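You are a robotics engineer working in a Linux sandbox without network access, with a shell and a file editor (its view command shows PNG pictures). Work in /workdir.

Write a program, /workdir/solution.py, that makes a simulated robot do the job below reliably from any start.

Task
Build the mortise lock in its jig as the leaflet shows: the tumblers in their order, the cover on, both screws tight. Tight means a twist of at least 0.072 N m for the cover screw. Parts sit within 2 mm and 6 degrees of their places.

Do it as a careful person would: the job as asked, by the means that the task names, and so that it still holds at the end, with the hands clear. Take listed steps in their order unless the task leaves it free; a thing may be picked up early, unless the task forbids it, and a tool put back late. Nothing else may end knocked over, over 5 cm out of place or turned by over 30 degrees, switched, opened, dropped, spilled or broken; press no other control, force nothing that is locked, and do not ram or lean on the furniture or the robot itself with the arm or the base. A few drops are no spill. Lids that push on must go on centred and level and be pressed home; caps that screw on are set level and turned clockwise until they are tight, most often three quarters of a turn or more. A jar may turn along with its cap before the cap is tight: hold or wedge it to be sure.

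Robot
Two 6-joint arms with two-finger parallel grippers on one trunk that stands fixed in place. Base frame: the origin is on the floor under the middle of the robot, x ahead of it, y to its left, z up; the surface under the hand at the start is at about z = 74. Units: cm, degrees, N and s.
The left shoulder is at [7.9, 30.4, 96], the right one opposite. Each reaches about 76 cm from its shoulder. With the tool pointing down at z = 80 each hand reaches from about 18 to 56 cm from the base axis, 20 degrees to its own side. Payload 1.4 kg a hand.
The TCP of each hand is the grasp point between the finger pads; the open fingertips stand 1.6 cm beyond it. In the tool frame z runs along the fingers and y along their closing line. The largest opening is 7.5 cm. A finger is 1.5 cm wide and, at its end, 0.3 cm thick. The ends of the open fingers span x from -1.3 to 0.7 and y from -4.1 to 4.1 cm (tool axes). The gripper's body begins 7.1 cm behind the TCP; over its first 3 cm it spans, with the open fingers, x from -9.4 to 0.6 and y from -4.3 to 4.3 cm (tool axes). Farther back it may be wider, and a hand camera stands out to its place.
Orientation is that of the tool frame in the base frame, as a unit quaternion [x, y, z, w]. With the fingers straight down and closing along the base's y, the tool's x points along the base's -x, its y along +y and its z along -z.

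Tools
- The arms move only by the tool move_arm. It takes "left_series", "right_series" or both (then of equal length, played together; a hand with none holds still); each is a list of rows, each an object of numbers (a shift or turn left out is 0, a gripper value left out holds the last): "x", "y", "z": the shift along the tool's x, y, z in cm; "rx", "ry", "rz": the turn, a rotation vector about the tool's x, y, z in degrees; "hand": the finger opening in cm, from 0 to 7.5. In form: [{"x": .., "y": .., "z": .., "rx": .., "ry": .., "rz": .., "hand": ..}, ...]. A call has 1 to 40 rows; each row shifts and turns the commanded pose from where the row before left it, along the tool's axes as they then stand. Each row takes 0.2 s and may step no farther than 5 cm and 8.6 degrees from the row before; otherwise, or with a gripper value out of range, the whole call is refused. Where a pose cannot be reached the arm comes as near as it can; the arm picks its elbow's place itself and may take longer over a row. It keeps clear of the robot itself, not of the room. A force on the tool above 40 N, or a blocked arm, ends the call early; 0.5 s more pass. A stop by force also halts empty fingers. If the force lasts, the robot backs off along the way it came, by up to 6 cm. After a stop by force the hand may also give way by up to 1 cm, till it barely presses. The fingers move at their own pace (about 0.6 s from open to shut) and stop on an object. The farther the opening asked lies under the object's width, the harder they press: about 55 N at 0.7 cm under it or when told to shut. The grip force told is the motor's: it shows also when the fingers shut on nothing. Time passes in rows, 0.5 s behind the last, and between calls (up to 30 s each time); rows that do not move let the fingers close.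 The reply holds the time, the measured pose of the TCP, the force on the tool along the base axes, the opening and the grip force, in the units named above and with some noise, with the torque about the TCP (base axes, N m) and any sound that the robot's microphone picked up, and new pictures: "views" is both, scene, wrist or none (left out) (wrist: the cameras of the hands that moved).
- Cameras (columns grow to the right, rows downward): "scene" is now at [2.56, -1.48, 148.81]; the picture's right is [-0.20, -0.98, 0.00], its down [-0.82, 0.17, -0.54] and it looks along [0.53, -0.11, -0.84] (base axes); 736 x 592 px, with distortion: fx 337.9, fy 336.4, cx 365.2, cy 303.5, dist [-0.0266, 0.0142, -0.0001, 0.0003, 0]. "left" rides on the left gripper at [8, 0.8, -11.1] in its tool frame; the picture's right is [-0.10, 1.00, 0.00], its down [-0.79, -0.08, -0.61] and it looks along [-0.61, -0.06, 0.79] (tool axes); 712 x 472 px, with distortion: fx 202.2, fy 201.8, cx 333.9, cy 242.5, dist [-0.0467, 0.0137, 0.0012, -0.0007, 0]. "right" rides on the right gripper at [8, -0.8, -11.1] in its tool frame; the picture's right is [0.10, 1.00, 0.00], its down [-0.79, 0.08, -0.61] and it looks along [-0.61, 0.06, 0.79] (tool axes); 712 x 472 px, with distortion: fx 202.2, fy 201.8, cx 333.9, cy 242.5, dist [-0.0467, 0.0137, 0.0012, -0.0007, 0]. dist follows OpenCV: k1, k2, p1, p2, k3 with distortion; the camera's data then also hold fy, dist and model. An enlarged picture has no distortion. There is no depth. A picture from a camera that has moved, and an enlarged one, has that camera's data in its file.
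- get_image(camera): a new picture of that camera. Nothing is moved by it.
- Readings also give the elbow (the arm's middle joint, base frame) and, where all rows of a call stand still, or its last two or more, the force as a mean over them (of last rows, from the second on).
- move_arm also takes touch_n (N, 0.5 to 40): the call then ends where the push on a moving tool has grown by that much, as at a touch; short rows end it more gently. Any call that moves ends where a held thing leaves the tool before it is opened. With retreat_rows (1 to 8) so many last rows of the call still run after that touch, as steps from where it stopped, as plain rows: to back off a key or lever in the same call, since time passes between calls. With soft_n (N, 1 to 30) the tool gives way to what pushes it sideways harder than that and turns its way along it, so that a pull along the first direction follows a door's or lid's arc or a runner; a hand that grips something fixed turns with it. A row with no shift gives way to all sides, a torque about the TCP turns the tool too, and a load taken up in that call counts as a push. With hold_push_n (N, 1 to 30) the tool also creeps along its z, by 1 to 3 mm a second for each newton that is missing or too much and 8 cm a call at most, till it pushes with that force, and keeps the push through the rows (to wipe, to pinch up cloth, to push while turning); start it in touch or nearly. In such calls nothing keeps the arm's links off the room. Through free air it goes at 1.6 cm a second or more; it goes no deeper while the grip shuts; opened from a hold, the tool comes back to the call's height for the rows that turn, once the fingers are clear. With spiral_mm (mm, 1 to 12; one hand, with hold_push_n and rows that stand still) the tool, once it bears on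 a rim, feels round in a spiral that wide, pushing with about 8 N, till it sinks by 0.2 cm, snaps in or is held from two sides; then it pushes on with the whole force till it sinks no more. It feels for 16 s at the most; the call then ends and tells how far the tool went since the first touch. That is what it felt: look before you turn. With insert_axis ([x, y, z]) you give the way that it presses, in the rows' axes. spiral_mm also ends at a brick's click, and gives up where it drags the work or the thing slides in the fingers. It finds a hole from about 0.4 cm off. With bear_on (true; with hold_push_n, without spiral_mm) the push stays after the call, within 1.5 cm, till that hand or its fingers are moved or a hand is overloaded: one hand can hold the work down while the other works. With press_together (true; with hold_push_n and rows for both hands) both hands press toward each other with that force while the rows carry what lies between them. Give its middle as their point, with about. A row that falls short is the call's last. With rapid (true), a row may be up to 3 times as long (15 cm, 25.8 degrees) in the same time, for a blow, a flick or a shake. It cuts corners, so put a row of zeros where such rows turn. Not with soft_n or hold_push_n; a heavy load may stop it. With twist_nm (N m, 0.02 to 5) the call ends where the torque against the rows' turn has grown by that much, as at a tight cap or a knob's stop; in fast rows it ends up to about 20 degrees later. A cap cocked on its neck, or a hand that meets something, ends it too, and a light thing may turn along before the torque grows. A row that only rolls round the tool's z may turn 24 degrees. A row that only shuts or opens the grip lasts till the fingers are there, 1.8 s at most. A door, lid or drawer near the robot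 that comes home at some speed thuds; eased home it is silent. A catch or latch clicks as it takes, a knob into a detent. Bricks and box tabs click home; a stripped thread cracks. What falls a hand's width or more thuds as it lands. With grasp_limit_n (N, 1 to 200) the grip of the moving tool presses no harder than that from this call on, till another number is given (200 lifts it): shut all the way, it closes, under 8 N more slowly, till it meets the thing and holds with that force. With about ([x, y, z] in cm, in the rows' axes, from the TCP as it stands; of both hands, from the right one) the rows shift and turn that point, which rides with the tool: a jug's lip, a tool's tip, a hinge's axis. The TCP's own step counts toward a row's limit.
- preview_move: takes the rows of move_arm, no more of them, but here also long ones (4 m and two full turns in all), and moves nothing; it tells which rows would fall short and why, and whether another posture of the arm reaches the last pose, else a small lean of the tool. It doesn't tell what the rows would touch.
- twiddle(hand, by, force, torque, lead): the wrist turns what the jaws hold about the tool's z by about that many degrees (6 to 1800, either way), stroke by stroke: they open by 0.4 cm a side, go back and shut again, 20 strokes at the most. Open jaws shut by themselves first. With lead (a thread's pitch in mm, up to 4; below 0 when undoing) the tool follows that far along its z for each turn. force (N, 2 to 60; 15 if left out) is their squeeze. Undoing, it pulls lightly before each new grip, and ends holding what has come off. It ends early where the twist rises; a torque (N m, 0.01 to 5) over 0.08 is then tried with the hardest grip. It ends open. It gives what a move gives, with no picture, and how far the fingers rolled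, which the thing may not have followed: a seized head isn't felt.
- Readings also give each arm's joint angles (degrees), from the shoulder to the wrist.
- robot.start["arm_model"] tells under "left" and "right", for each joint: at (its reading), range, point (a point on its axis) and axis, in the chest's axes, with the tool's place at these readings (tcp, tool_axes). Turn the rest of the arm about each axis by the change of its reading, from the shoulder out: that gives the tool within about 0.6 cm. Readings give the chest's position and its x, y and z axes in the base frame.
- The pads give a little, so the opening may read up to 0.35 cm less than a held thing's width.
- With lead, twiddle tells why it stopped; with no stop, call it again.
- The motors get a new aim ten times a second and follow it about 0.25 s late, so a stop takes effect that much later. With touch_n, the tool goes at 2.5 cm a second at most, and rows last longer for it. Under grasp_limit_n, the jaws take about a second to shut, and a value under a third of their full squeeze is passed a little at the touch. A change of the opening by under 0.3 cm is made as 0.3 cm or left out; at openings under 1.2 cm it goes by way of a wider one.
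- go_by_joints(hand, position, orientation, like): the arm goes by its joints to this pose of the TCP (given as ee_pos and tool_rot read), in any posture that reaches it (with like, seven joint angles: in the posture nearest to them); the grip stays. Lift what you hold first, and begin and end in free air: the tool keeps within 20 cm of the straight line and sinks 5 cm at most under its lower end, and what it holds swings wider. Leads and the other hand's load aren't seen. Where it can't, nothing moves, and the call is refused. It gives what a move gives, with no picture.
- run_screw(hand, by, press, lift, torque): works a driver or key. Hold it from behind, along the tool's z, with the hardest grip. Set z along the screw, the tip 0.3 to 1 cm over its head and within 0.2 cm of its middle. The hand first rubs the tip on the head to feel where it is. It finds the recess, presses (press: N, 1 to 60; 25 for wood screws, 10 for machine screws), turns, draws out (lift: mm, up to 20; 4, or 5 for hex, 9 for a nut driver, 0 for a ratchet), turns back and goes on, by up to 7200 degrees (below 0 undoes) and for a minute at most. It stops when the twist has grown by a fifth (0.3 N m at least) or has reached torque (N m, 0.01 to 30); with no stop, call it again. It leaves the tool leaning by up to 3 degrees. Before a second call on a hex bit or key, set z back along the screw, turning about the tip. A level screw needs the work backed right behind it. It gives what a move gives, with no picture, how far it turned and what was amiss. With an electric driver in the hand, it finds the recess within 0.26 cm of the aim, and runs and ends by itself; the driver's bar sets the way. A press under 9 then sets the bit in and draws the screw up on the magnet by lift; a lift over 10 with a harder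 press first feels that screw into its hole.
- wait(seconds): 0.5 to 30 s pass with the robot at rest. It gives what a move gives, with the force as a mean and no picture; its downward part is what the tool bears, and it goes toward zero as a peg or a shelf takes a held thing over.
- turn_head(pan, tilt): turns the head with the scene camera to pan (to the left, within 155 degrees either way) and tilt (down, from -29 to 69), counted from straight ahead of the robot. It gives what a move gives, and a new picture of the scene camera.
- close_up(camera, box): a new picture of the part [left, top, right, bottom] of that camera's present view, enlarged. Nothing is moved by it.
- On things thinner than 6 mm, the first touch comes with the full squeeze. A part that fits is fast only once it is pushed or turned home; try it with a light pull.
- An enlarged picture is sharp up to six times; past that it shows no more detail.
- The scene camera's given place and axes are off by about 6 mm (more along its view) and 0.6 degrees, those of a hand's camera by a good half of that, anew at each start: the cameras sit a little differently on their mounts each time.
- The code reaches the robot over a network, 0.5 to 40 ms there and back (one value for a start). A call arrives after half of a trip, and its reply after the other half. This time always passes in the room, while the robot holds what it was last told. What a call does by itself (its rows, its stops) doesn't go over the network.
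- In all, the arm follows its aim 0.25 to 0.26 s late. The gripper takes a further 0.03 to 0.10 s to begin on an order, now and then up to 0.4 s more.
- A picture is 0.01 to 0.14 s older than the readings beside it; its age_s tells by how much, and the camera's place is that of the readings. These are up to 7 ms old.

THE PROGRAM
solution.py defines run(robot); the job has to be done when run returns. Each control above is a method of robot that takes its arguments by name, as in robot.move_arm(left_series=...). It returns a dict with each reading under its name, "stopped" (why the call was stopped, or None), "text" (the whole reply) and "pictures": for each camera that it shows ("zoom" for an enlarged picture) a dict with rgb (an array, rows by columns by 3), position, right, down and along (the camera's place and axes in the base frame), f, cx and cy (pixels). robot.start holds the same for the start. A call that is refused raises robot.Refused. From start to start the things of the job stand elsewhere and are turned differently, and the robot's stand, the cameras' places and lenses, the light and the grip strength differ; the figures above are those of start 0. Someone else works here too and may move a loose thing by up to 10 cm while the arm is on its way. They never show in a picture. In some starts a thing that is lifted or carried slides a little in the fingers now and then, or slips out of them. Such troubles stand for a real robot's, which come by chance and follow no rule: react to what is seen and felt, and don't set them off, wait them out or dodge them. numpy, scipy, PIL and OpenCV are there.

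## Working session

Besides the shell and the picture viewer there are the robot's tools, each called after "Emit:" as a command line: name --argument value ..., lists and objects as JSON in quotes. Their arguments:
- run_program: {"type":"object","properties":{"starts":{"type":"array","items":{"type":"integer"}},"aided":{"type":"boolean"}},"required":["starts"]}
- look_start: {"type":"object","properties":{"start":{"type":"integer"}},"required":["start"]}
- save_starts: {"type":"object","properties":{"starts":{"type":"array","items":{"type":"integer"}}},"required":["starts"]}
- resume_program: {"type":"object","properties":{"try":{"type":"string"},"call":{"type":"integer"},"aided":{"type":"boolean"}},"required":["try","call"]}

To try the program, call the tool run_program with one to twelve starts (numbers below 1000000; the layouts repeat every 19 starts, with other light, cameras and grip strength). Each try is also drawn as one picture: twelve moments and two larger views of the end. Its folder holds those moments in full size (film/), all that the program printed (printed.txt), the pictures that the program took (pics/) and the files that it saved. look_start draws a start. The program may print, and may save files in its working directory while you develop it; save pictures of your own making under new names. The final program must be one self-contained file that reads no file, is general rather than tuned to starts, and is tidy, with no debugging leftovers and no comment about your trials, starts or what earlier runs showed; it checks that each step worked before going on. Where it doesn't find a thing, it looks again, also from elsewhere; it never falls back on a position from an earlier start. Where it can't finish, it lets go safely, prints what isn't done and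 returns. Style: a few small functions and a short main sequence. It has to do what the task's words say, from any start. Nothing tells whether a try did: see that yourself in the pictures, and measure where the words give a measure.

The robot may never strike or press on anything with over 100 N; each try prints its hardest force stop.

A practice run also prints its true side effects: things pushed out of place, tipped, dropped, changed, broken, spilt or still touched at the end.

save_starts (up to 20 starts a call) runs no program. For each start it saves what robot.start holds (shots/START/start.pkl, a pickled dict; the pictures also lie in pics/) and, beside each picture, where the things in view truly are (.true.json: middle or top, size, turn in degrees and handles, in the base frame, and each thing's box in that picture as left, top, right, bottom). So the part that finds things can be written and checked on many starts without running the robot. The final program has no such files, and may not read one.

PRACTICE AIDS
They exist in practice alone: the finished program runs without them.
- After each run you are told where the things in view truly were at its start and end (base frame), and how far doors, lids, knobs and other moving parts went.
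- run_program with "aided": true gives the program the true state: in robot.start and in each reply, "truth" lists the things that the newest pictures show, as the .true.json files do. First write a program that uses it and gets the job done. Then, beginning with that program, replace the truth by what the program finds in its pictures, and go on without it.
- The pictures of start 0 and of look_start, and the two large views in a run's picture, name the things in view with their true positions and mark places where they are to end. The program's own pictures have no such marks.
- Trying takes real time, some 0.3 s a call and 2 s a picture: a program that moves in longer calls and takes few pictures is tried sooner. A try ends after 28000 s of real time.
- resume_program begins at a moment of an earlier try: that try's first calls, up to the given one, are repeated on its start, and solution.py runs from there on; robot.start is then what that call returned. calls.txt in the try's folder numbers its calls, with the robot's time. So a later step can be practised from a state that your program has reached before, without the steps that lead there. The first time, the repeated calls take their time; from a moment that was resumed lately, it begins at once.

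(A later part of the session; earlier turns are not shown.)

```bash
cd /workdir/dev; cat v_drive.py v_job.py
```

```text
# ---------------------------------------------------------------- driving the screws

DRIVEN = 0.4  # how high a screw's tip is in the lock once its head bears on the cover
CLEAR = 8.2  # how far the driver is raised to clear its rack
WEIGHT = 4.6  # the driver's, in N


def ease_of_driving(cell, arm, screw, G):
    """ease for each turn of the driver over a screw (rows) and each grasp on it (columns)."""
    poses = cell.lock @ shift(*screw.seat[:2, 3], -1) @ inv(TIP) @ screw.same
    return ease(cell, arm, cell.driver, poses[:, None], G, np.full(len(G), 4.2))


def plan_driver(cell):
    """The best arm and grasp for the driver."""
    driver = cell.driver
    G, widths, _ = driver.grasps
    merit = np.array([ease(cell, arm, driver, driver.pose, G, widths + driver.opening)
                      + sum(ease_of_driving(cell, arm, screw, G).max(0) for screw in cell.screws) for arm in cell.arms])
    if not np.isfinite(merit).any():
        raise Setback('the driver cannot be reached')
    side, k = np.unravel_index(merit.argmax(), merit.shape)
    return cell.arms[side], G[k]


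def sight_driver(cell, arm, view=None):
    """Note how the driver sits in the fingers, where it turns easily about their closing line; returns its pose."""
    held = arm.load[0][1]
    arm.load = [(DRIVER, shift(held[0, 3], 0, held[2, 3]) @ turn(y=np.degrees(np.arctan2(held[0, 2], held[2, 2]))))]
    return check_load(cell, arm, cell.driver, [view or arm.look(*load_view(arm))], (0, -5, 5, -10, 10, -16, 16),
                      (0.15, 0.01, 0.15, 0.1, 5, 0.1))


def take_driver(cell):
    """Close in on the driver, looking twice, and grip it. Returns the arm."""
    driver = cell.driver
    if driver.pose is None:
        take_stock(cell)
    arm, G = plan_driver(cell)
    travel(cell, arm, arm.joints_for(driver.pose @ G @ shift(z=-10)), hand=7.5)
    for reach, back in (3, 4), (1, 0):
        T, quality = refine([arm.look(driver.middle, 11)], DRIVER, driver.pose, shift(*driver.middle), (1, 1, 0.5, 1.5, 1.5, 5),
                            cell.blockers(but=driver), reach)
        if quality < 0.55:
            driver.pose = None
            raise Setback('the driver is not where it was')
        driver.pose = T
        arm.move(T @ G @ shift(z=-back), pace=2)
    arm.move(T @ G)
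    arm.grip(0)
    if abs(arm.width - 4.2) > 0.3:
        arm.grip(7.5)
        arm.move(T @ G @ shift(z=-10), pace=2)
        raise Setback('the fingers did not close on the driver')
    arm.load, arm.unborne, driver.pose, driver.origin = [(DRIVER, inv(arm.tool()) @ T)], WEIGHT, None, T
    return arm


def draw_out(cell, arm):
    """Draw the held driver straight up out of its rack. It binds there unless the wrist is braced for its weight."""
    driver, last = cell.driver, -np.inf
    for _ in range(18):
        height = (arm.tool() - tool_for(arm, driver.origin))[2, 3]
        say('  draw',arm.unborne,((arm.tool()-tool_for(arm,driver.origin))@arm.tip)[:3,3],rotvec(arm.tool()@inv(tool_for(arm,driver.origin))),arm.reply[arm.side+'_ft_force'],arm.reply[arm.side+'_ft_torque']) # DEBUG
        if height > CLEAR - 0.6 and (sight_driver(cell, arm) - driver.origin)[2, 3] > driver.entry + 0.8:
            driver.origin = None
            return
        try:
            if arm.unborne:
                arm.bear(arm.unborne)
                arm.unborne = 0
                continue
            if height < min(last + 0.3, driver.entry):
                arm.move(arm.tool() @ turn(y=-2))
            arm.move(tool_for(arm, driver.origin, min(height + 0.8 + height / 5, CLEAR + 0.2)))
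            last = height
        except Blocked:
            arm.unborne = WEIGHT / 2
    raise Setback('the driver does not come out of its rack')


def sight_bit(cell, arm, screw):
    """Let the other camera look at the bit and the screw from two sides, and note where both are."""
    other, head, driver = arm.other, apply(screw.pose, RECESS), arm.tool() @ arm.load[0][1]
    views = watch(cell, [other], head + [0, 0, 1.5], 4.5)
    post_observer(cell, arm, arm.q, np.linspace(head - [0, 0, 0.3], head + [0, 0, 4], 5), views[0].pose[:3, 3])
    views += watch(cell, [other], head + [0, 0, 1.5], 4.5)
    fits = [refine(views, DRIVER, driver, driver @ TIP, (0.5, 0.5, 0.4, 0.7, 0.7, 0.5), cell.things(), reach) for reach in (0.8, 2)]
    seen, quality = max(fits, key=lambda f: f[1])
    if quality < 0.55:
        raise Setback('the bit is not to be seen')
    arm.nudge(shift(*((seen - driver) @ TIP)[:3, 3]) @ arm.tool())
    tips = [cell.lock @ shift(*screw.seat[:2, 3], DRIVEN + z) for z in (0, 0.25, 0.5, 0.75)]
    fits = [refine(views, SCREW, T, T, (0.05, 0.05, 0.12, 4, 4, 1), cell.blockers(but=screw), 0.1) for T in tips]
    fits.append(refine(views, SCREW, tips[-1], tips[-1], (0.1, 0.1, 0.2, 8, 8, 1), cell.blockers(but=screw), 0.3, LEANS[:9]))
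    screw.pose = max(fits, key=lambda f: f[1])[0]


def run_in(arm, bit_at, depth):
    """Set the bit in and press, which starts the driver, while the screw goes in by depth. Tells whether the clutch clicked."""
    arm.press((bit_at(-0.3), (0, 0, -2)), (bit_at(-0.45 - depth), (0, 0, -12.5)), sink=(arm.tool() - bit_at(-0.1))[2, 3])
    heard = arm.reply['text']
    for _ in range(4):
        if 'click' not in heard:
            arm.drive([{}] * 12)
            heard += arm.reply['text']
    say('  drive','click' in heard,heard.count('clock'),((arm.tool()-bit_at(0))@arm.tip)[:3,3],rotvec(arm.tool()@inv(bit_at(0))),arm.reply[arm.side+'_ft_force']) # DEBUG
    arm.follow(np.linspace(arm.command, arm.q, 4))
    heard += arm.reply['text']
    bit = arm.tool() @ arm.tip
    arm.move(shift(*bit[:3, 3]) @ turn(z=6) @ shift(*-bit[:3, 3]) @ arm.tool())  # untwisted, the bit lets go of the head
    arm.lift(0.6)
    arm.lift(1.2)
    return 'click' in heard


def tighten(cell, arm, screw):
    """Press the driver onto a screw till its clutch clicks and the head is seen to bear on the cover."""
    def bit_at(height):
        return tool_for(arm, shift(*apply(screw.pose, RECESS)) @ inv(TIP) @ rotation, height)
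    merit = ease_of_driving(cell, arm, screw, inv(arm.load[0][1])[None])[:, 0]
    rotation, clicked = turn(z=yaw_of(cell.lock)) @ screw.same[merit.argmax()], False
    travel(cell, arm, arm.joints_for(bit_at(3.5), spare=3))
    post_observer(cell, arm, arm.reach(bit_at(1.3)), apply(screw.pose, np.linspace((0, 0, 1.5), (0, 0, 6), 5)))
    for _ in range(7):
        sight_driver(cell, arm)
        arm.settle(bit_at(0), 0.25, 0.3, above=1.3)
        sight_bit(cell, arm, screw)
        say('  screw',as_six(inv(cell.lock)@screw.pose),as_six(arm.load[0][1])) # DEBUG
        depth = (inv(cell.lock) @ screw.pose)[2, 3] - DRIVEN
        if clicked and depth < 0.15:
            screw.tight = True
            return arm.move(bit_at(3.5))
        if arm.settle(bit_at(0), 0.08, 0.22, above=0.4, tries=12):
            clicked = run_in(arm, bit_at, max(depth, 0))
        else:
            arm.lift(1.5)
    raise Setback('the %s does not get tight' % screw.name)


def find_hole(cell, arm):
    """Look at the rack from a step back, and feel for its hole with the bit, which slides forward as it lands."""
    driver = cell.driver
    travel(cell, arm, arm.joints_for(tool_for(arm, cell.rack @ shift(x=-10) @ driver.seat, CLEAR + 0.5)))
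    view = arm.look(apply(cell.rack, (0, -3, 3)), 12)
    sight_driver(cell, arm, view)
    rack, quality = refine([view], RACK, cell.rack, cell.rack, (1, 1, 0.1, 0.5, 0.5, 5), arm.body(), 3)
    if quality < 0.45:
        raise Setback('the rack is not to be seen')
    cell.rack = rack
    for angle, distance in [(0, 0), *product(range(0, 360, 60), [0.55]), *product(range(0, 360, 30), [1.1])]:
        home = shift(*apply(turn(z=angle), (distance, 0, 0)) + rack[:3, 3] - [0.25, 0, 0]) @ turn(z=yaw_of(rack)) @ driver.seat
        arm.move(tool_for(arm, home, CLEAR), pace=2)
        arm.settle(tool_for(arm, home, driver.entry), 0.15, 0.3, above=0.6)
        for depth, sink in (2, 1.0), (3, 0):
            arm.press((tool_for(arm, home, driver.entry - depth), (0, 0, -0.5)), sink=sink)
            miss = ((arm.tool() - tool_for(arm, home, driver.entry)) @ arm.tip)[:3, 3]
            say('  rack',miss) # DEBUG
            if miss[2] < -1.2:
                driver.origin = home
                return
            if norm(miss[:2]) > 0.7:
                break
        arm.follow([arm.q])
    raise Setback('the driver does not go into its rack')


def put_driver_back(cell, arm):
    """Lower the driver into its rack, and let go."""
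    driver = cell.driver
    if driver.origin is None:
        find_hole(cell, arm)
    for height in np.arange((arm.tool() - tool_for(arm, driver.origin))[2, 3] - 1, -1.4, -1.2):
        arm.move(tool_for(arm, driver.origin, max(height, -0.2)))
        say('  lower',((arm.tool()-tool_for(arm,driver.origin))@arm.tip)[:3,3],rotvec(arm.tool()@inv(tool_for(arm,driver.origin)))) # DEBUG
    arm.bear(-WEIGHT / 2)
    arm.grip(7.5)
    arm.load, driver.pose = [], driver.origin
    arm.move(arm.tool() @ shift(z=-10), pace=2)


# ---------------------------------------------------------------- the job

def holder(cell, part):
    """The arm that has a part in its fingers, if any. One that has slipped out over the lock is looked for there."""
    for arm in cell.arms:
        if arm.load:
            arm.grip(0, part.squeeze)
            if arm.width > 0.2:
                return arm
            print('The %s has slipped out.' % part.name)
            point, arm.load, part.tumbled = load_view(arm)[0], [], len(part.bases) > 1
            arm.lift(HOVER, hand=4)
            if cell.over_lock(point):
                spot(cell, arm, part, np.r_[point[:2], cell.lock[2, 3] + 1], 5)


def deliver(cell, arm, part, goal):
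    """Take the held part to a seat or a place on the bench; with no goal, anywhere that is free."""
    if goal is None:
        set_aside(cell, arm, part)
    elif cell.over_lock(goal[:3, 3]):
        put_in(cell, arm, part, goal)
    else:
        put_down(cell, arm, part, goal)


def shift_part(cell, part, choose):
    """Carry a part once, as choose plans it. One that a setback has left in the fingers gets a second chance at its goal."""
    arm = holder(cell, part)
    if arm:
        goal, part.goal = part.goal, None
        return deliver(cell, arm, part, goal)
    if part.pose is None:
        search_for(cell, part)
    plan = not part.done and approach(cell, part, choose)
    if plan:
        arm, G, width, goal = plan
        grasp(cell, arm, part, G, width, goal)
        deliver(cell, arm, part, part.goal)


def uncover(cell):
    """Lay the cover elsewhere if it lies on other parts, or may be hiding a tumbler."""
    cover, others = cell.cover, [p for p in cell.parts if p is not cell.cover and p.shape is not SCREW]
    if cover.pose is None or any(clearance([(COVER, cover.pose)], carry(p.pose, p.shape.points)) < 1.5 if p.pose is not None
                                 else p.raised for p in others):
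        shift_part(cell, cover, choose_relay)
        take_stock(cell)


def fit_part(cell, part):
    """Take a part to its seat, by way of better places on the bench where no one grasp serves."""
    for _ in range(6):
        shift_part(cell, part, choose_move)
        if part.done:
            return
    raise Setback('the %s cannot be taken in a way that suits its seat' % part.name)


def drive_screws(cell):
    """Take the driver, tighten both screws with it, and put it back."""
    arm = holder(cell, cell.driver) or take_driver(cell)
    loose = [screw for screw in cell.screws if not screw.tight]
    if loose and cell.driver.origin is not None:
        draw_out(cell, arm)
    for screw in loose:
        tighten(cell, arm, screw)
    put_driver_back(cell, arm)


def persist(cell, step, *subject):
    """Go through a step, and take it up again after each setback, a few times over."""
    for left in range(8, -1, -1):
        try:
            step(cell, *subject)
            break
        except (Setback, cell.robot.Refused) as setback:
            say(trace()) # DEBUG
            print('Setback:', setback)
            if not left:
                raise Setback(setback)
    for arm in cell.arms:
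        arm.berth = BERTH


def stand_down(cell):
    """Put down whatever a hand still holds, and move the hands clear."""
    for arm in cell.arms:
        if arm.load and arm.width > 0.2:
            part = next(p for p in [*cell.parts, cell.driver] if p.shape is arm.load[0][0] and p.pose is None)
            put_driver_back(cell, arm) if part is cell.driver else set_aside(cell, arm, part)
        arm.load = []
    park(cell)


def run(robot):
    cell = Cell(robot)
    try:
        persist(cell, take_stock)
        for arm in cell.arms:
            persist(cell, calibrate, arm)
        mark('uncover') # DEBUG
        persist(cell, uncover)
        for part in cell.parts:
            mark(part.name) # DEBUG
            if part is cell.screws[0]:
                persist(cell, take_stock)
            persist(cell, fit_part, part)
        mark('driver') # DEBUG
        persist(cell, drive_screws)
    except Setback as setback:
        print('Giving up:', setback)
    except Exception: say(trace()) # DEBUG
    mark('end') # DEBUG
    try:
        persist(cell, stand_down)
    except Setback as setback:
        print('The hands are not clear:', setback)
    undone = ['fit the ' + p.name for p in cell.parts if not p.done] + ['tighten the ' + s.name for s in cell.screws if not s.tight]
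    print('Not done: ' + ', '.join(undone) if undone else 'The lock is built.')
```

```bash
cd /workdir/dev; cat v_scene.py v_parts.py v_case.py v_chain.py
```

```text
# ---------------------------------------------------------------- finding things

BENCH = 14, 102, -80, 66  # the stretch of x and y that the head searches
FLAT = 1, 1, 0.3, 3, 3, 10  # how loosely a thing that lies on the bench is fitted
SURE, LIKELY = 1.4, 1.0  # scores of a find


def overhead(views, x0, x1, y0, y1, scale=14):
    """Views from one spot, redrawn as one picture that looks straight down on a stretch of the table."""
    eye = views[0].pose[:3, 3]
    size = int((y1 - y0) * scale), int((x1 - x0) * scale)
    rgb, f, centre = np.zeros((*size[::-1], 3), np.uint8), scale * (eye[2] - TABLE), scale * np.array([y1 - eye[1], x1 - eye[0]])
    pose = shift(*eye) @ turn(z=90) @ DOWN
    for view in views:
        H = lens_matrix(view.f, view.centre) @ (inv(view.pose) @ pose)[:3, :3] @ inv(lens_matrix(f, centre))
        layer = cv2.warpPerspective(cv2.cvtColor(view.rgb, cv2.COLOR_RGB2RGBA), H, size, flags=cv2.INTER_LINEAR | cv2.WARP_INVERSE_MAP)
        inside, layer = layer[..., 3] == 255, layer[..., :3]
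        shared = inside & rgb.any(2)
        rgb[inside] = (layer[inside] * (rgb[shared].sum() + 1.0) / (layer[shared].sum() + 1.0)).clip(0, 255)
    return View(dict(rgb=rgb, f=f, cx=centre[0], cy=centre[1]), pose)


def lens_matrix(f, centre):
    return np.array([[f, 0, centre[0]], [0, f, centre[1]], [0, 0, 1]])


def survey(robot):
    """The whole bench as the head sees it, put together from enlarged pictures."""
    lens = robot.turn_head(pan=-7, tilt=60)['pictures']['scene']
    size = np.array(lens['rgb'].shape[1::-1])
    tile = (size / 3.85).astype(int)
    columns = np.linspace(0, size[0] - tile[0], 4)
    rows = (lens['cy'] - 0.38 * lens['f'] + (tile[1] - 8) * np.arange(-1, 2)).clip(0)
    corners = [*product(columns[1:3], rows[:1]), *[(x, y) for y in rows[1:] for x in columns[[1, 2, 0, 3]]]]
    pictures = [robot.close_up(camera='scene', box=[int(v) for v in np.r_[c, c + tile]])['pictures']['zoom'] for c in corners]
    return overhead([View(p) for p in pictures], *BENCH)


def paint(view, shape, T, origin=(0, 0), size=None):
    """A patch of the view in which each piece of a placed shape bears its number from 1, its holes 255."""
    labels = np.zeros(tuple(view.size if size is None else size)[::-1], np.uint8)
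    for k, clouds in sorted(enumerate(shape.clouds), key=lambda piece: (piece[1][0] @ T[2, :3]).max()):
        for hole, cloud in enumerate(clouds):
            outline = cv2.convexHull(np.round((view.pixels(apply(T, cloud)) - origin) * 8).clip(-1e6, 1e6).astype(np.int32))
            cv2.fillConvexPoly(labels, outline, 255 if hole else k + 1, shift=3)
    return labels


def stencil(view, shape, T, shrink):
    """Where each of a placed shape's colours should show, and the ground around it, as weights over a patch."""
    pixels, rim = view.pixels(apply(T, shape.corners)), int(0.3 * view.scale(T[:3, 3])) + 1
    origin = (pixels.min(0).clip(-view.size) - rim) // shrink * shrink
    size = ((pixels.max(0).clip(0, 2 * view.size) + rim - origin) // shrink + 1).clip(1).astype(int)
    labels = paint(view, shape, T, origin, size * shrink)
    areas = {name: np.isin(labels, [k + 1 for k, c in enumerate(shape.colours) if c == name]) for name in set(shape.colours)}
    total = sum(np.sqrt(area.sum()) for area in areas.values())
    weights = {name: area / (np.sqrt(area.sum()) * total + 1e-6) for name, area in areas.items()}
    ring = (cv2.dilate(labels, np.ones((2 * rim + 1,) * 2)) > 0) & (labels == 0)
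    weights['ground'] = 0.7 * ring / (ring.sum() + 1)
    return origin // shrink, {name: shrunk(w, shrink) * shrink ** 2 for name, w in weights.items()}


def shrunk(image, shrink):
    return cv2.resize(image.astype(np.float32), None, fx=1 / shrink, fy=1 / shrink, interpolation=cv2.INTER_AREA)


def colour_match(view, masks, shape, T, reach=0.0, shrink=1):
    """The best level shift, within reach cm, of a placed shape over the (shrunk) masks of a view, and its score."""
    origin, weights = stencil(view, shape, T, shrink)
    r, total = int(reach * view.scale(T[:3, 3]) / shrink), -0.7
    for name, w in weights.items():
        patch = cv2.warpAffine(masks[name], np.c_[np.eye(2), r - origin], np.add(w.shape[::-1], 2 * r), flags=cv2.INTER_NEAREST)
        total = total + cv2.matchTemplate(patch, w, cv2.TM_CCORR)
    _, score, _, at = cv2.minMaxLoc(total)
    middle = apply(T, shape.middle)
    return score, shift(*view.on_level(view.pixels(middle) + (np.array(at) - r) * shrink, middle[2]) - middle) @ T


def turned(attitude=np.eye(4), most=180):
    return [turn(z=yaw) @ attitude for yaw in range(-most, most, 12)]


def lying(shape, attitude, x, y, level):
    """The pose of a shape that rests on a level in that attitude, with its middle at x, y."""
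    points = apply(attitude, np.vstack([shape.corners, shape.middle]))
    return shift(x - points[-1, 0], y - points[-1, 1], level - points[:-1, 2].min()) @ attitude


def scan(top, masks, shape, attitudes, level, count=6):
    """The likeliest poses of a shape in an overhead view, by its colours alone."""
    shrink = int(np.clip(shape.radius / 1.2, 2, 7))
    masks = {name: shrunk(masks[name], shrink) for name in {*shape.colours, 'ground'}}
    clues = cv2.blur(masks[shape.colours[0]], (4, 4)) > 0.6
    spots = top.on_level(np.argwhere(clues)[:, ::-1] * shrink, level + shape.middle[2])[:, :2]
    cell = (top.pose[2, 3] - TABLE) / 3
    cells, found = np.round(spots / cell), []
    for key in np.unique(cells, axis=0):
        low, high = (f(spots[(cells == key).all(1)], 0) for f in (np.min, np.max))
        reach = (high - low).max() / 2 + shape.radius * 0.7
        found += [colour_match(top, masks, shape, lying(shape, attitude, *(low + high) / 2, level), reach, shrink)
                  for attitude in attitudes]
    best = []
    for _, T in sorted(found, key=lambda f: -f[0]):
        if len(best) < count and not any(alike(shape, T, U, 1.5, 30) for U in best):
            best.append(T)
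    return [max((colour_match(top, masks, shape, around(shape, T, turn(z=a)), 0.2 + shape.radius / 5, shrink) for a in range(-6, 7, 3)),
                key=lambda f: f[0]) for T in best]


def around(shape, T, rotation):
    """A placed shape's pose after a turn about its middle."""
    middle = apply(T, shape.middle)
    return shift(*middle) @ rotation @ shift(*-middle) @ T


def alike(shape, T, U, distance, angle):
    return norm(apply(T, shape.middle) - apply(U, shape.middle)) < distance and norm(rotvec(inv(T) @ U)) < angle


def on_table(top):
    """The colour masks of an overhead view, without what lies beyond the mat."""
    mat = cv2.morphologyEx(top.colours['mat'].astype(np.uint8), cv2.MORPH_OPEN, np.ones((9, 9)))
    outline = cv2.convexHull(max(cv2.findContours(mat, cv2.RETR_EXTERNAL, cv2.CHAIN_APPROX_SIMPLE)[0], key=cv2.contourArea))
    inside = cv2.erode(cv2.fillConvexPoly(np.zeros_like(mat), outline, 1), np.ones((9, 9))) > 0
    return {name: mask & inside for name, mask in top.colours.items()}


def without(top, masks, items, rim=2, fade=True):
    """The masks with placed shapes counted as ground, and unless they are to show through, less their colours."""
    covered = np.any([paint(top, shape, T) for shape, T in items] + [masks['ground'] & False], 0)
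    covered = cv2.dilate(covered.astype(np.uint8), np.ones((2 * rim + 1,) * 2)) > 0
    return {name: mask | covered if name == 'ground' else mask & ~(covered & fade) for name, mask in masks.items()}


def detect(top, masks, shape, attitudes, level, slack):
    """Poses of a shape in an overhead view, best first, each with a score up to 2 from its colours and edges."""
    found = []
    for score, T in scan(top, masks, shape, attitudes, level):
        if score > 0.1:
            M, quality = fit([top], [(shape, T)], shift(*apply(T, shape.middle)), slack, 2 + shape.radius / 2)
            found.append((score + quality, M @ T))
    return sorted(found, key=lambda f: -f[0])


def sightings(top, masks, part, level, all_ways):
    """Like detect, for a part that stands upright or lies in any way; where it was sought in vain, it comes later."""
    found = [f for base in part.bases[:None if all_ways else 1]
             for f in detect(top, masks, part.looks, turned(standing_on(base)), level, FLAT)]
    return sorted(found, key=lambda f: 0.3 * sum(alike(part.shape, f[1], T, 1.5, 181) for T in part.decoys) - f[0])


def white_rests(top, masks):
    """The white rails, rings and blocks that parts are stored on, as placed shapes. A screw's glint is smaller or ragged."""
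    white, rests = cv2.morphologyEx(masks['white'].astype(np.uint8), cv2.MORPH_OPEN, np.ones((3, 3))), []
    for outline in cv2.findContours(white, cv2.RETR_EXTERNAL, cv2.CHAIN_APPROX_SIMPLE)[0]:
        frame = cv2.minAreaRect(outline)
        if cv2.contourArea(outline) > np.clip(0.68 * np.prod(frame[1]), 65, 150):
            rests.append((Shape(plate(top.on_level(cv2.boxPoints(frame), BOARD + 0.7)[:, :2], BOARD, BOARD + 1.1)), np.eye(4)))
    return rests

TABLE, BOARD, FLOOR = 74.0, 74.5, 75.05  # heights of the mat, the blue boards and the case's floor


def sticker(x0, x1, y0, y1, z):
    return box(x0, x1, y0, y1, z, z + 0.002)


def tumbler(neck, colour):
    outline = [(x, s * y) for x, y in ((-4.4, 0.6), (-4, 1.1), (-2, 1.1), (0, 0.8), (0.4, 0.69), (0.69, 0.4), (0.8, 0))
               for s in (-1, 1)]
    z = 0.278, 0.28
    return Shape((plate(outline, *z), disc(0, 0, 0.335, *z, 16), box(-3.73, -2.98, -0.365, 0.365, *z),
                  box(-2.98, -2.5, neck - 0.15, neck + 0.15, *z), box(-2.5, -1.8, -0.6, 0.6, *z)), colours=colour)


SWITCH = Shape(box(-1, 1, -0.5, 0.5, 0, 1.3), box(-0.8, -0.4, -0.2, 0.2, 1.3, 1.43), colours='green red')
MOTOR = Shape(plate(rounded(-0.2, 1.4, -0.9, 0.9, 0.15), 0, 1.3), plate(rounded(-1.4, -0.2, -0.89, 0.89, 0.22), 0, 1.16),
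              disc(0.8, 0, 0.3, 1.3, 1.42, 12), sticker(-1.15, -0.45, -0.6, 0.6, 1.16), colours='steel black gold white')
LATCH = Shape(np.array([(x, y, z) for y in (-1.2, 1.2) for x, z in ((0, 0), (0, 1.45), (-2.18, 1.45), (-3.3, 0.2), (-3.3, 0))]),
              box(0, 4.41, -0.345, 0.345, 0, 0.64), box(4.41, 4.8, -1, 1, 0, 1.35), colours='gold grey')
SPRING = Shape(rod((0.6, -1.4), (0.6, 1.4)) + [0, 0, 0.6], colours='dark')
FOLLOWER = Shape(disc(0, 0, 1.135, 0.6, 1.85), disc(0, 0, 0.8, 0, 0.6),
                 (lathe(0, 0, (0.8, 1.85), (0.8, 2.11), (0.715, 2.2)), box(-0.5, 0.5, -0.5, 0.5, 2.19, 2.2)),
                 plate([(-0.48, 1), (0.48, 1), (0.215, 3.58), (-0.215, 3.58)], 1.13, 1.65), colours='gold')
CAM = Shape((disc(0, 0, 0.8, 0, 1.43), disc(0, 0, 0.335, 0, 1.43, 12)), box(-0.33, 0.33, -1.8, -0.7, 0, 0.61), colours='red')
ROCKER = Shape((disc(0, 0, 0.745, 0, 1.43), disc(0, 0, 0.335, 0, 1.43, 12)),
               plate([(-0.33, 0.65), (0.33, 0.65), (0.3, 2.71), (0, 3), (-0.3, 2.71)], 0, 0.5), colours='dark')
DEADBOLT = Shape(box(-3.4, 0, -1.7, 1.7, 0, 1.47), box(1.61, 2.11, -0.25, 0.25, 0.27, 1.45),
                 (box(0, 6.4, -1.5, 1.5, 0.268, 0.27), box(4.86, 5.88, -0.33, 0.33, 0.268, 0.27)))
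COVER = Shape((plate(rounded(-4.88, 4.9, -8.8, 8.8, 0.33), 0.198, 0.2),
               *[disc(x, y, r, 0.198, 0.2, 12) for (x, y), r in zip([*SCREW_HOLES, (3.7, 7.8), (2.2, -4.6)], (0.3, 0.3, 0.34, 0.34))]),
              (disc(1, 1.6, 1.34, 0.2, 1.39), disc(1, 1.6, 0.835, 0.2, 1.39)), sticker(-3.42, -1.01, -6.02, -1, 0.2),
              colours='grey grey white')
# A screw that lies on the bench looks thinner than it is, for its flanks mirror the ground.
SCREW, SCREW_GLINT = (Shape(lathe(0, 0, (shank - 0.06, 0), (shank, 0.1), (shank, 1.4), sides=12), disc(0, 0, head, 1.4, 1.76, 12))
                      for shank, head in ((0.235, 0.44), (0.2, 0.37)))
RECESS = 0, 0, 1.76  # the mouth of a screw's recess
RACK_BLOCK = Shape(box(-3.5, 3.5, -13.7, 5.3, -7, 0), colours='gold')
LOCK = Shape(*JIG.clouds[:1], *CASE.clouds, *JIG.clouds[1:], colours=' '.join(JIG.colours[:1] + CASE.colours + JIG.colours[1:]))
STAND, TABLETOP = Shape(box(-20, 17, -45, 45, 79, 86.5)), Shape(box(0, 120, -120, 120, -70, 0))
OUT_OF_REACH = Shape(box(73, 120, -120, 120, 0, 0.1))

# The driver's frame lies in its top, the rack's in the mouth of the driver's hole.
TIP = shift(z=-22.25)
BIT = Shape(disc(0, 0, 0.335, -19.85, -13.4, 12), lathe(0, 0, (0.295, -19.85), (0.295, -21.55), (0.07, -22.25), sides=12))
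DRIVER = Shape(np.vstack([plate(rounded(-2.1, 2.1, -2.1, 2.1, 0.6), -10.3, -0.45), plate(rounded(-1.7, 1.7, -1.7, 1.7, 0.25), -10.75, 0)]),
               lathe(0, 0, (1.43, -10.75), (1.43, -12.6), (0.65, -13.4)), *BIT.clouds,
               box(-3.05, 2.05, -0.38, 0.38, -12.18, -11.34), *[box(-1.3, 1.3, y, y + 0.002, -9.38, -2.97) for y in (-2.102, 2.1)],
               colours='red black grey grey red black')
RACK = Shape((box(-3.5, 3.5, -13.7, 5.3, -7, 0), disc(0, 0, 0.52, -6, 0, 12)),
             lathe(0, -8.2, (1, 2.3), (1.6, 10), (1.16, 12.5), sides=12), colours='gold')
LEAFLET_FOOT = Shape(apply(turn(y=31), box(0, 0.3, -21, 21, 0, 5)) + [0, 0, 0.2])
LEAFLET = Shape(apply(turn(y=31), box(0, 0.3, -21, 21, 0, 30)) + [0, 0, 0.2], box(0, 19, -21, 21, 0, 0.3))

# The gripper, in the tool frame. A finger is given by cuts (z, x0, x1, y0, y1); its y counts from its pad.
FINGER_CUTS = np.array([(-5, -9.4, 0.45, 0.3, 2.4), (-3, -6, 0.44, 0.11, 1.54), (-1.14, -3.3, 0.44, 0.05, 0.76), (1.6, -0.72, 0.4, 0.01, 0.28)])
FINGERS = [Shape(*[np.vstack([box(*cut[1:], cut[0], cut[0])[::2] for cut in FINGER_CUTS[k:k + 2]]) * [1, s, 1] for k in range(3)])
           for s in (1, -1)]
PALM = Shape(box(-9.6, 0.5, -4.5, 4.5, -8.2, -5), disc(-4.4, 0, 3.2, -27, -8.2, 8))
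CAMERA = Shape(np.vstack([box(7, 9.8, -2, 2, -13.1, -10.3), box(-2, -1, -1, 1, -13, -11)]))
PINCH = shift(-0.15, 0, 1.3)

# For keeping clear of things the gripper is a set of balls (x, y, z, radius, share of the opening).
BALLS = np.array([
    *[(x, s * y, z, 0.13, s / 2) for z, count in [*product((1.47, -1.14, -2, -3, -4, -5), [5]), *product(np.arange(1.3, -1, -0.17), [2])]
      for x0, x1, y0, y1 in [[np.interp(z, FINGER_CUTS[:, 0], column) for column in FINGER_CUTS.T[1:]]]
      for x, y, s in product(np.linspace(x0 + 0.15, x1 - 0.12, count), (y0 + 0.13, y1 - 0.13), (1, -1))],
    *[(x, y, -6.6, 1.9, 0) for x, y in product((-8.3, -5.8, -3.3, -0.8), (-3.3, 0, 3.3))],
    *[(-4.4, 0, z, 3.6, 0) for z in (-10, -14, -18, -22, -25)], (4, 0, -12, 1.2, 0), (8.4, -0.8, -11.7, 1.7, 0), (8.4, 0.8, -11.7, 1.7, 0)])


# ---------------------------------------------------------------- the lock
# The lock's frame lies in the middle of the case's floor: x to the back wall, y to the latch end, z up.

def rounded(x0, x1, y0, y1, r):
    middles = (x1 - r, y1 - r), (x0 + r, y1 - r), (x0 + r, y0 + r), (x1 - r, y0 + r)
    return [(x + r * np.cos(a), y + r * np.sin(a))
            for k, (x, y) in enumerate(middles) for a in np.linspace(k, k + 1, 4) * np.pi / 2]


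def pocket(x, y, a, b, wall):
    return box(x - a - wall, x + a + wall, y - b - wall, y + b + wall, 0, 0.4), box(x - a, x + a, y - b, y + b, 0, 0.4)


def pin(x, y, r, height):
    return lathe(x, y, (r, 0), (r, height - 0.7 * r), (0.62 * r, height), sides=16)


SCREW_HOLES = (-3.8, 7.9), (3.8, -7.9)
CASE = Shape(
    box(-5.2, 4.9, -8.8, 8.8, -0.25, 0), box(4.65, 4.9, -8.8, 8.8, 0, 1.6),
    box(-4.9, 4.9, 8.55, 8.8, 0, 1.6), box(-4.9, 4.9, -8.8, -8.55, 0, 1.6),
    *[box(-4.9, -4.65, a, b, 0, 1.6) for a, b in ((-8.8, -6.35), (-2.85, 4.55), (7.05, 8.8))],
    *[box(-5.2, -4.9, a, b, -0.25, 1.83) for a, b in ((-11.8, -6.35), (-2.85, 4.55), (7.05, 11.8))],
    pocket(-2.7, 2.2, 1.45, 0.95, 0.2), pocket(-1.2, -7.4, 1.05, 0.55, 0.17),
    (disc(1, 1.6, 1.2, 0, 0.25), disc(1, 1.6, 0.86, 0, 0.25)),
    *[box(0.2, 1.15, y - 0.3, y + 0.3, 0, 0.7) for y in (5.1, 6.5)],
    *[box(2.2, 4.2, y - 0.15, y + 0.15, 0, 0.35) for y in (5.0, 6.6)],
    *[(disc(x, y, 0.55, 0, 1.62), disc(x, y, 0.23, 0.5, 1.62)) for x, y in SCREW_HOLES],
    pin(3.7, 7.8, 0.3, 2.25), pin(2.2, -4.6, 0.3, 2.25), pin(3.4, -1.2, 0.3, 1.6), pin(-2.4, -1, 0.3, 1.6),
    *[pin(x, y, 0.145, 0.75) for x, y in ((-2.95, -2.2), (-1.85, -2.2), (2.85, 0.8), (3.95, 0.8))])
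JIG = Shape(
    plate(rounded(-6.2, 6.2, -13.2, 13.2, 0.5), -1.05, -0.27),
    *[disc(x, y, 0.38, -0.27, -0.07, 8) for x in (-2.5, 5) for y in (-11.8, 11.8)], box(4.97, 5.77, -9.67, 9.67, -0.27, 0.5),
    *[box(-4, 5.77, s * 8.88, s * 9.67, -0.27, 0.5) for s in (-1, 1)],
    *[box(-6.02, -5.27, s * 8, s * 11.6, -0.27, 0.53) for s in (-1, 1)], colours='grey ' * 5 + 'blue')


# ---------------------------------------------------------------- kinematics

DOWN = turn(y=180)


def tool_pose(point, yaw, tilt):
    """The tool with a level closing line, its camera behind it as it heads along yaw, its tip tilted forward."""
    return shift(*point) @ turn(z=yaw) @ turn(y=-tilt) @ DOWN


class Chain:
    """An arm's six joints. Every method takes stacks of joint angles or poses as well."""

    def __init__(self, model, chest):
        limits, points, axes = (np.delete(np.array(model[key], float), 2, 0) for key in ('range', 'point', 'axis'))
        self.sense = np.where([1, 0, 0, 0, 1, 1], np.sign(axes[0, 2]), 1)
        self.at = self.angles(model['at'])
        self.low, self.high = np.r_[-110, limits[1:, 0] + [5, 28, 5, 5, 5]], np.r_[110, limits[1:, 1] - 5]
        self.points, self.axes = points + chest, axes * (self.sense / np.linalg.norm(axes, axis=1))[:, None]
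        self.tool = shift(*(np.array(model['tcp']) + chest))
        self.tool[:3, :3] = Rotation.from_matrix(np.array(model['tool_axes']).T).as_matrix()
        self.twists = np.zeros((6, 4, 4))
        self.twists[:, :3, :3] = np.cross(np.eye(3), self.axes[:, None])
        self.twists[:, :3, 3] = np.cross(self.points, self.axes)

    def angles(self, reading):
        """Joint readings, counted the same way round on both arms."""
        middle = np.array([0, 0, 0, 0, 90, 0])
        return middle + self.sense * (np.delete(reading, 2) - middle)

    def links(self, q):
        a = np.radians(q - self.at)[..., None, None]
        M = np.eye(4) + np.sin(a) * self.twists + (1 - np.cos(a)) * (self.twists @ self.twists)
        for i in range(1, 6):
            M[..., i, :, :] = M[..., i - 1, :, :] @ M[..., i, :, :]
        return M

    def pose(self, q):
        return self.links(q)[..., 5, :, :] @ self.tool

    def joints(self, q):
        """The tool's pose, and each joint's axis and a point on it."""
        M = self.links(q)
        axes, points = ((M[..., :3, :3] @ v[..., None])[..., 0] for v in (self.axes, self.points))
        return M[..., 5, :, :] @ self.tool, axes, points + M[..., :3, 3]

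    def torques(self, q):
        """Roughly what the arm's own weight puts on each joint, in N m."""
        T, axes, p = self.joints(q)
        hand = (T @ [-3.5, 0, -11, 1])[..., None, :3]
        middles = np.concatenate([p[..., :1, :], (p[..., 1:4, :] + p[..., 2:5, :]) / 2, p[..., 5:, :], hand], -2)
        masses = np.triu(np.tile([0, 1.4, 1.0, 0.45, 0.4, 0.75], (6, 1)))
        levers = masses @ middles - masses.sum(1)[:, None] * p
        return (axes * np.cross(levers, [0, 0, -0.0981])).sum(-1)

    def solve(self, T, q=None, spare=0):
        """Joint angles (near q, if given) that give the pose, using up spare degrees of their margins; else NaN."""
        if q is None:
            away = (T @ [-4.4, 0, -16.6, 1])[..., :2] - self.points[0, :2]
            heading = np.degrees(np.arctan2(away[..., 1], away[..., 0]))
            roll = wrap(heading - np.degrees(np.arctan2(-T[..., 0, 1], T[..., 1, 1])))
            q = np.stack(np.broadcast_arrays(heading, 35.0, 95.0, 40.0, 90.0, roll), -1)
        weight = np.array([1, 1, 1, 0.35, 0.35, 0.35])
        for _ in range(24):
            U, axes, points = self.joints(q)
            miss = np.concatenate([(T - U)[..., :3, 3], rotvec(T @ inv(U))], -1) * weight
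            if np.abs(miss).max() < 0.001:
                break
            J = np.concatenate([np.radians(np.cross(axes, U[..., None, :3, 3] - points)), axes], -1) * weight
            step = np.linalg.solve(J @ J.swapaxes(-1, -2) + 1e-4 * np.eye(6), J @ miss[..., None])[..., 0]
            q = np.clip(q + step / np.maximum(1, np.abs(step).max(-1, keepdims=True) / 25), self.low - spare, self.high + spare)
        return np.where(np.abs(miss).max(-1, keepdims=True) < 0.01, q, np.nan)
```

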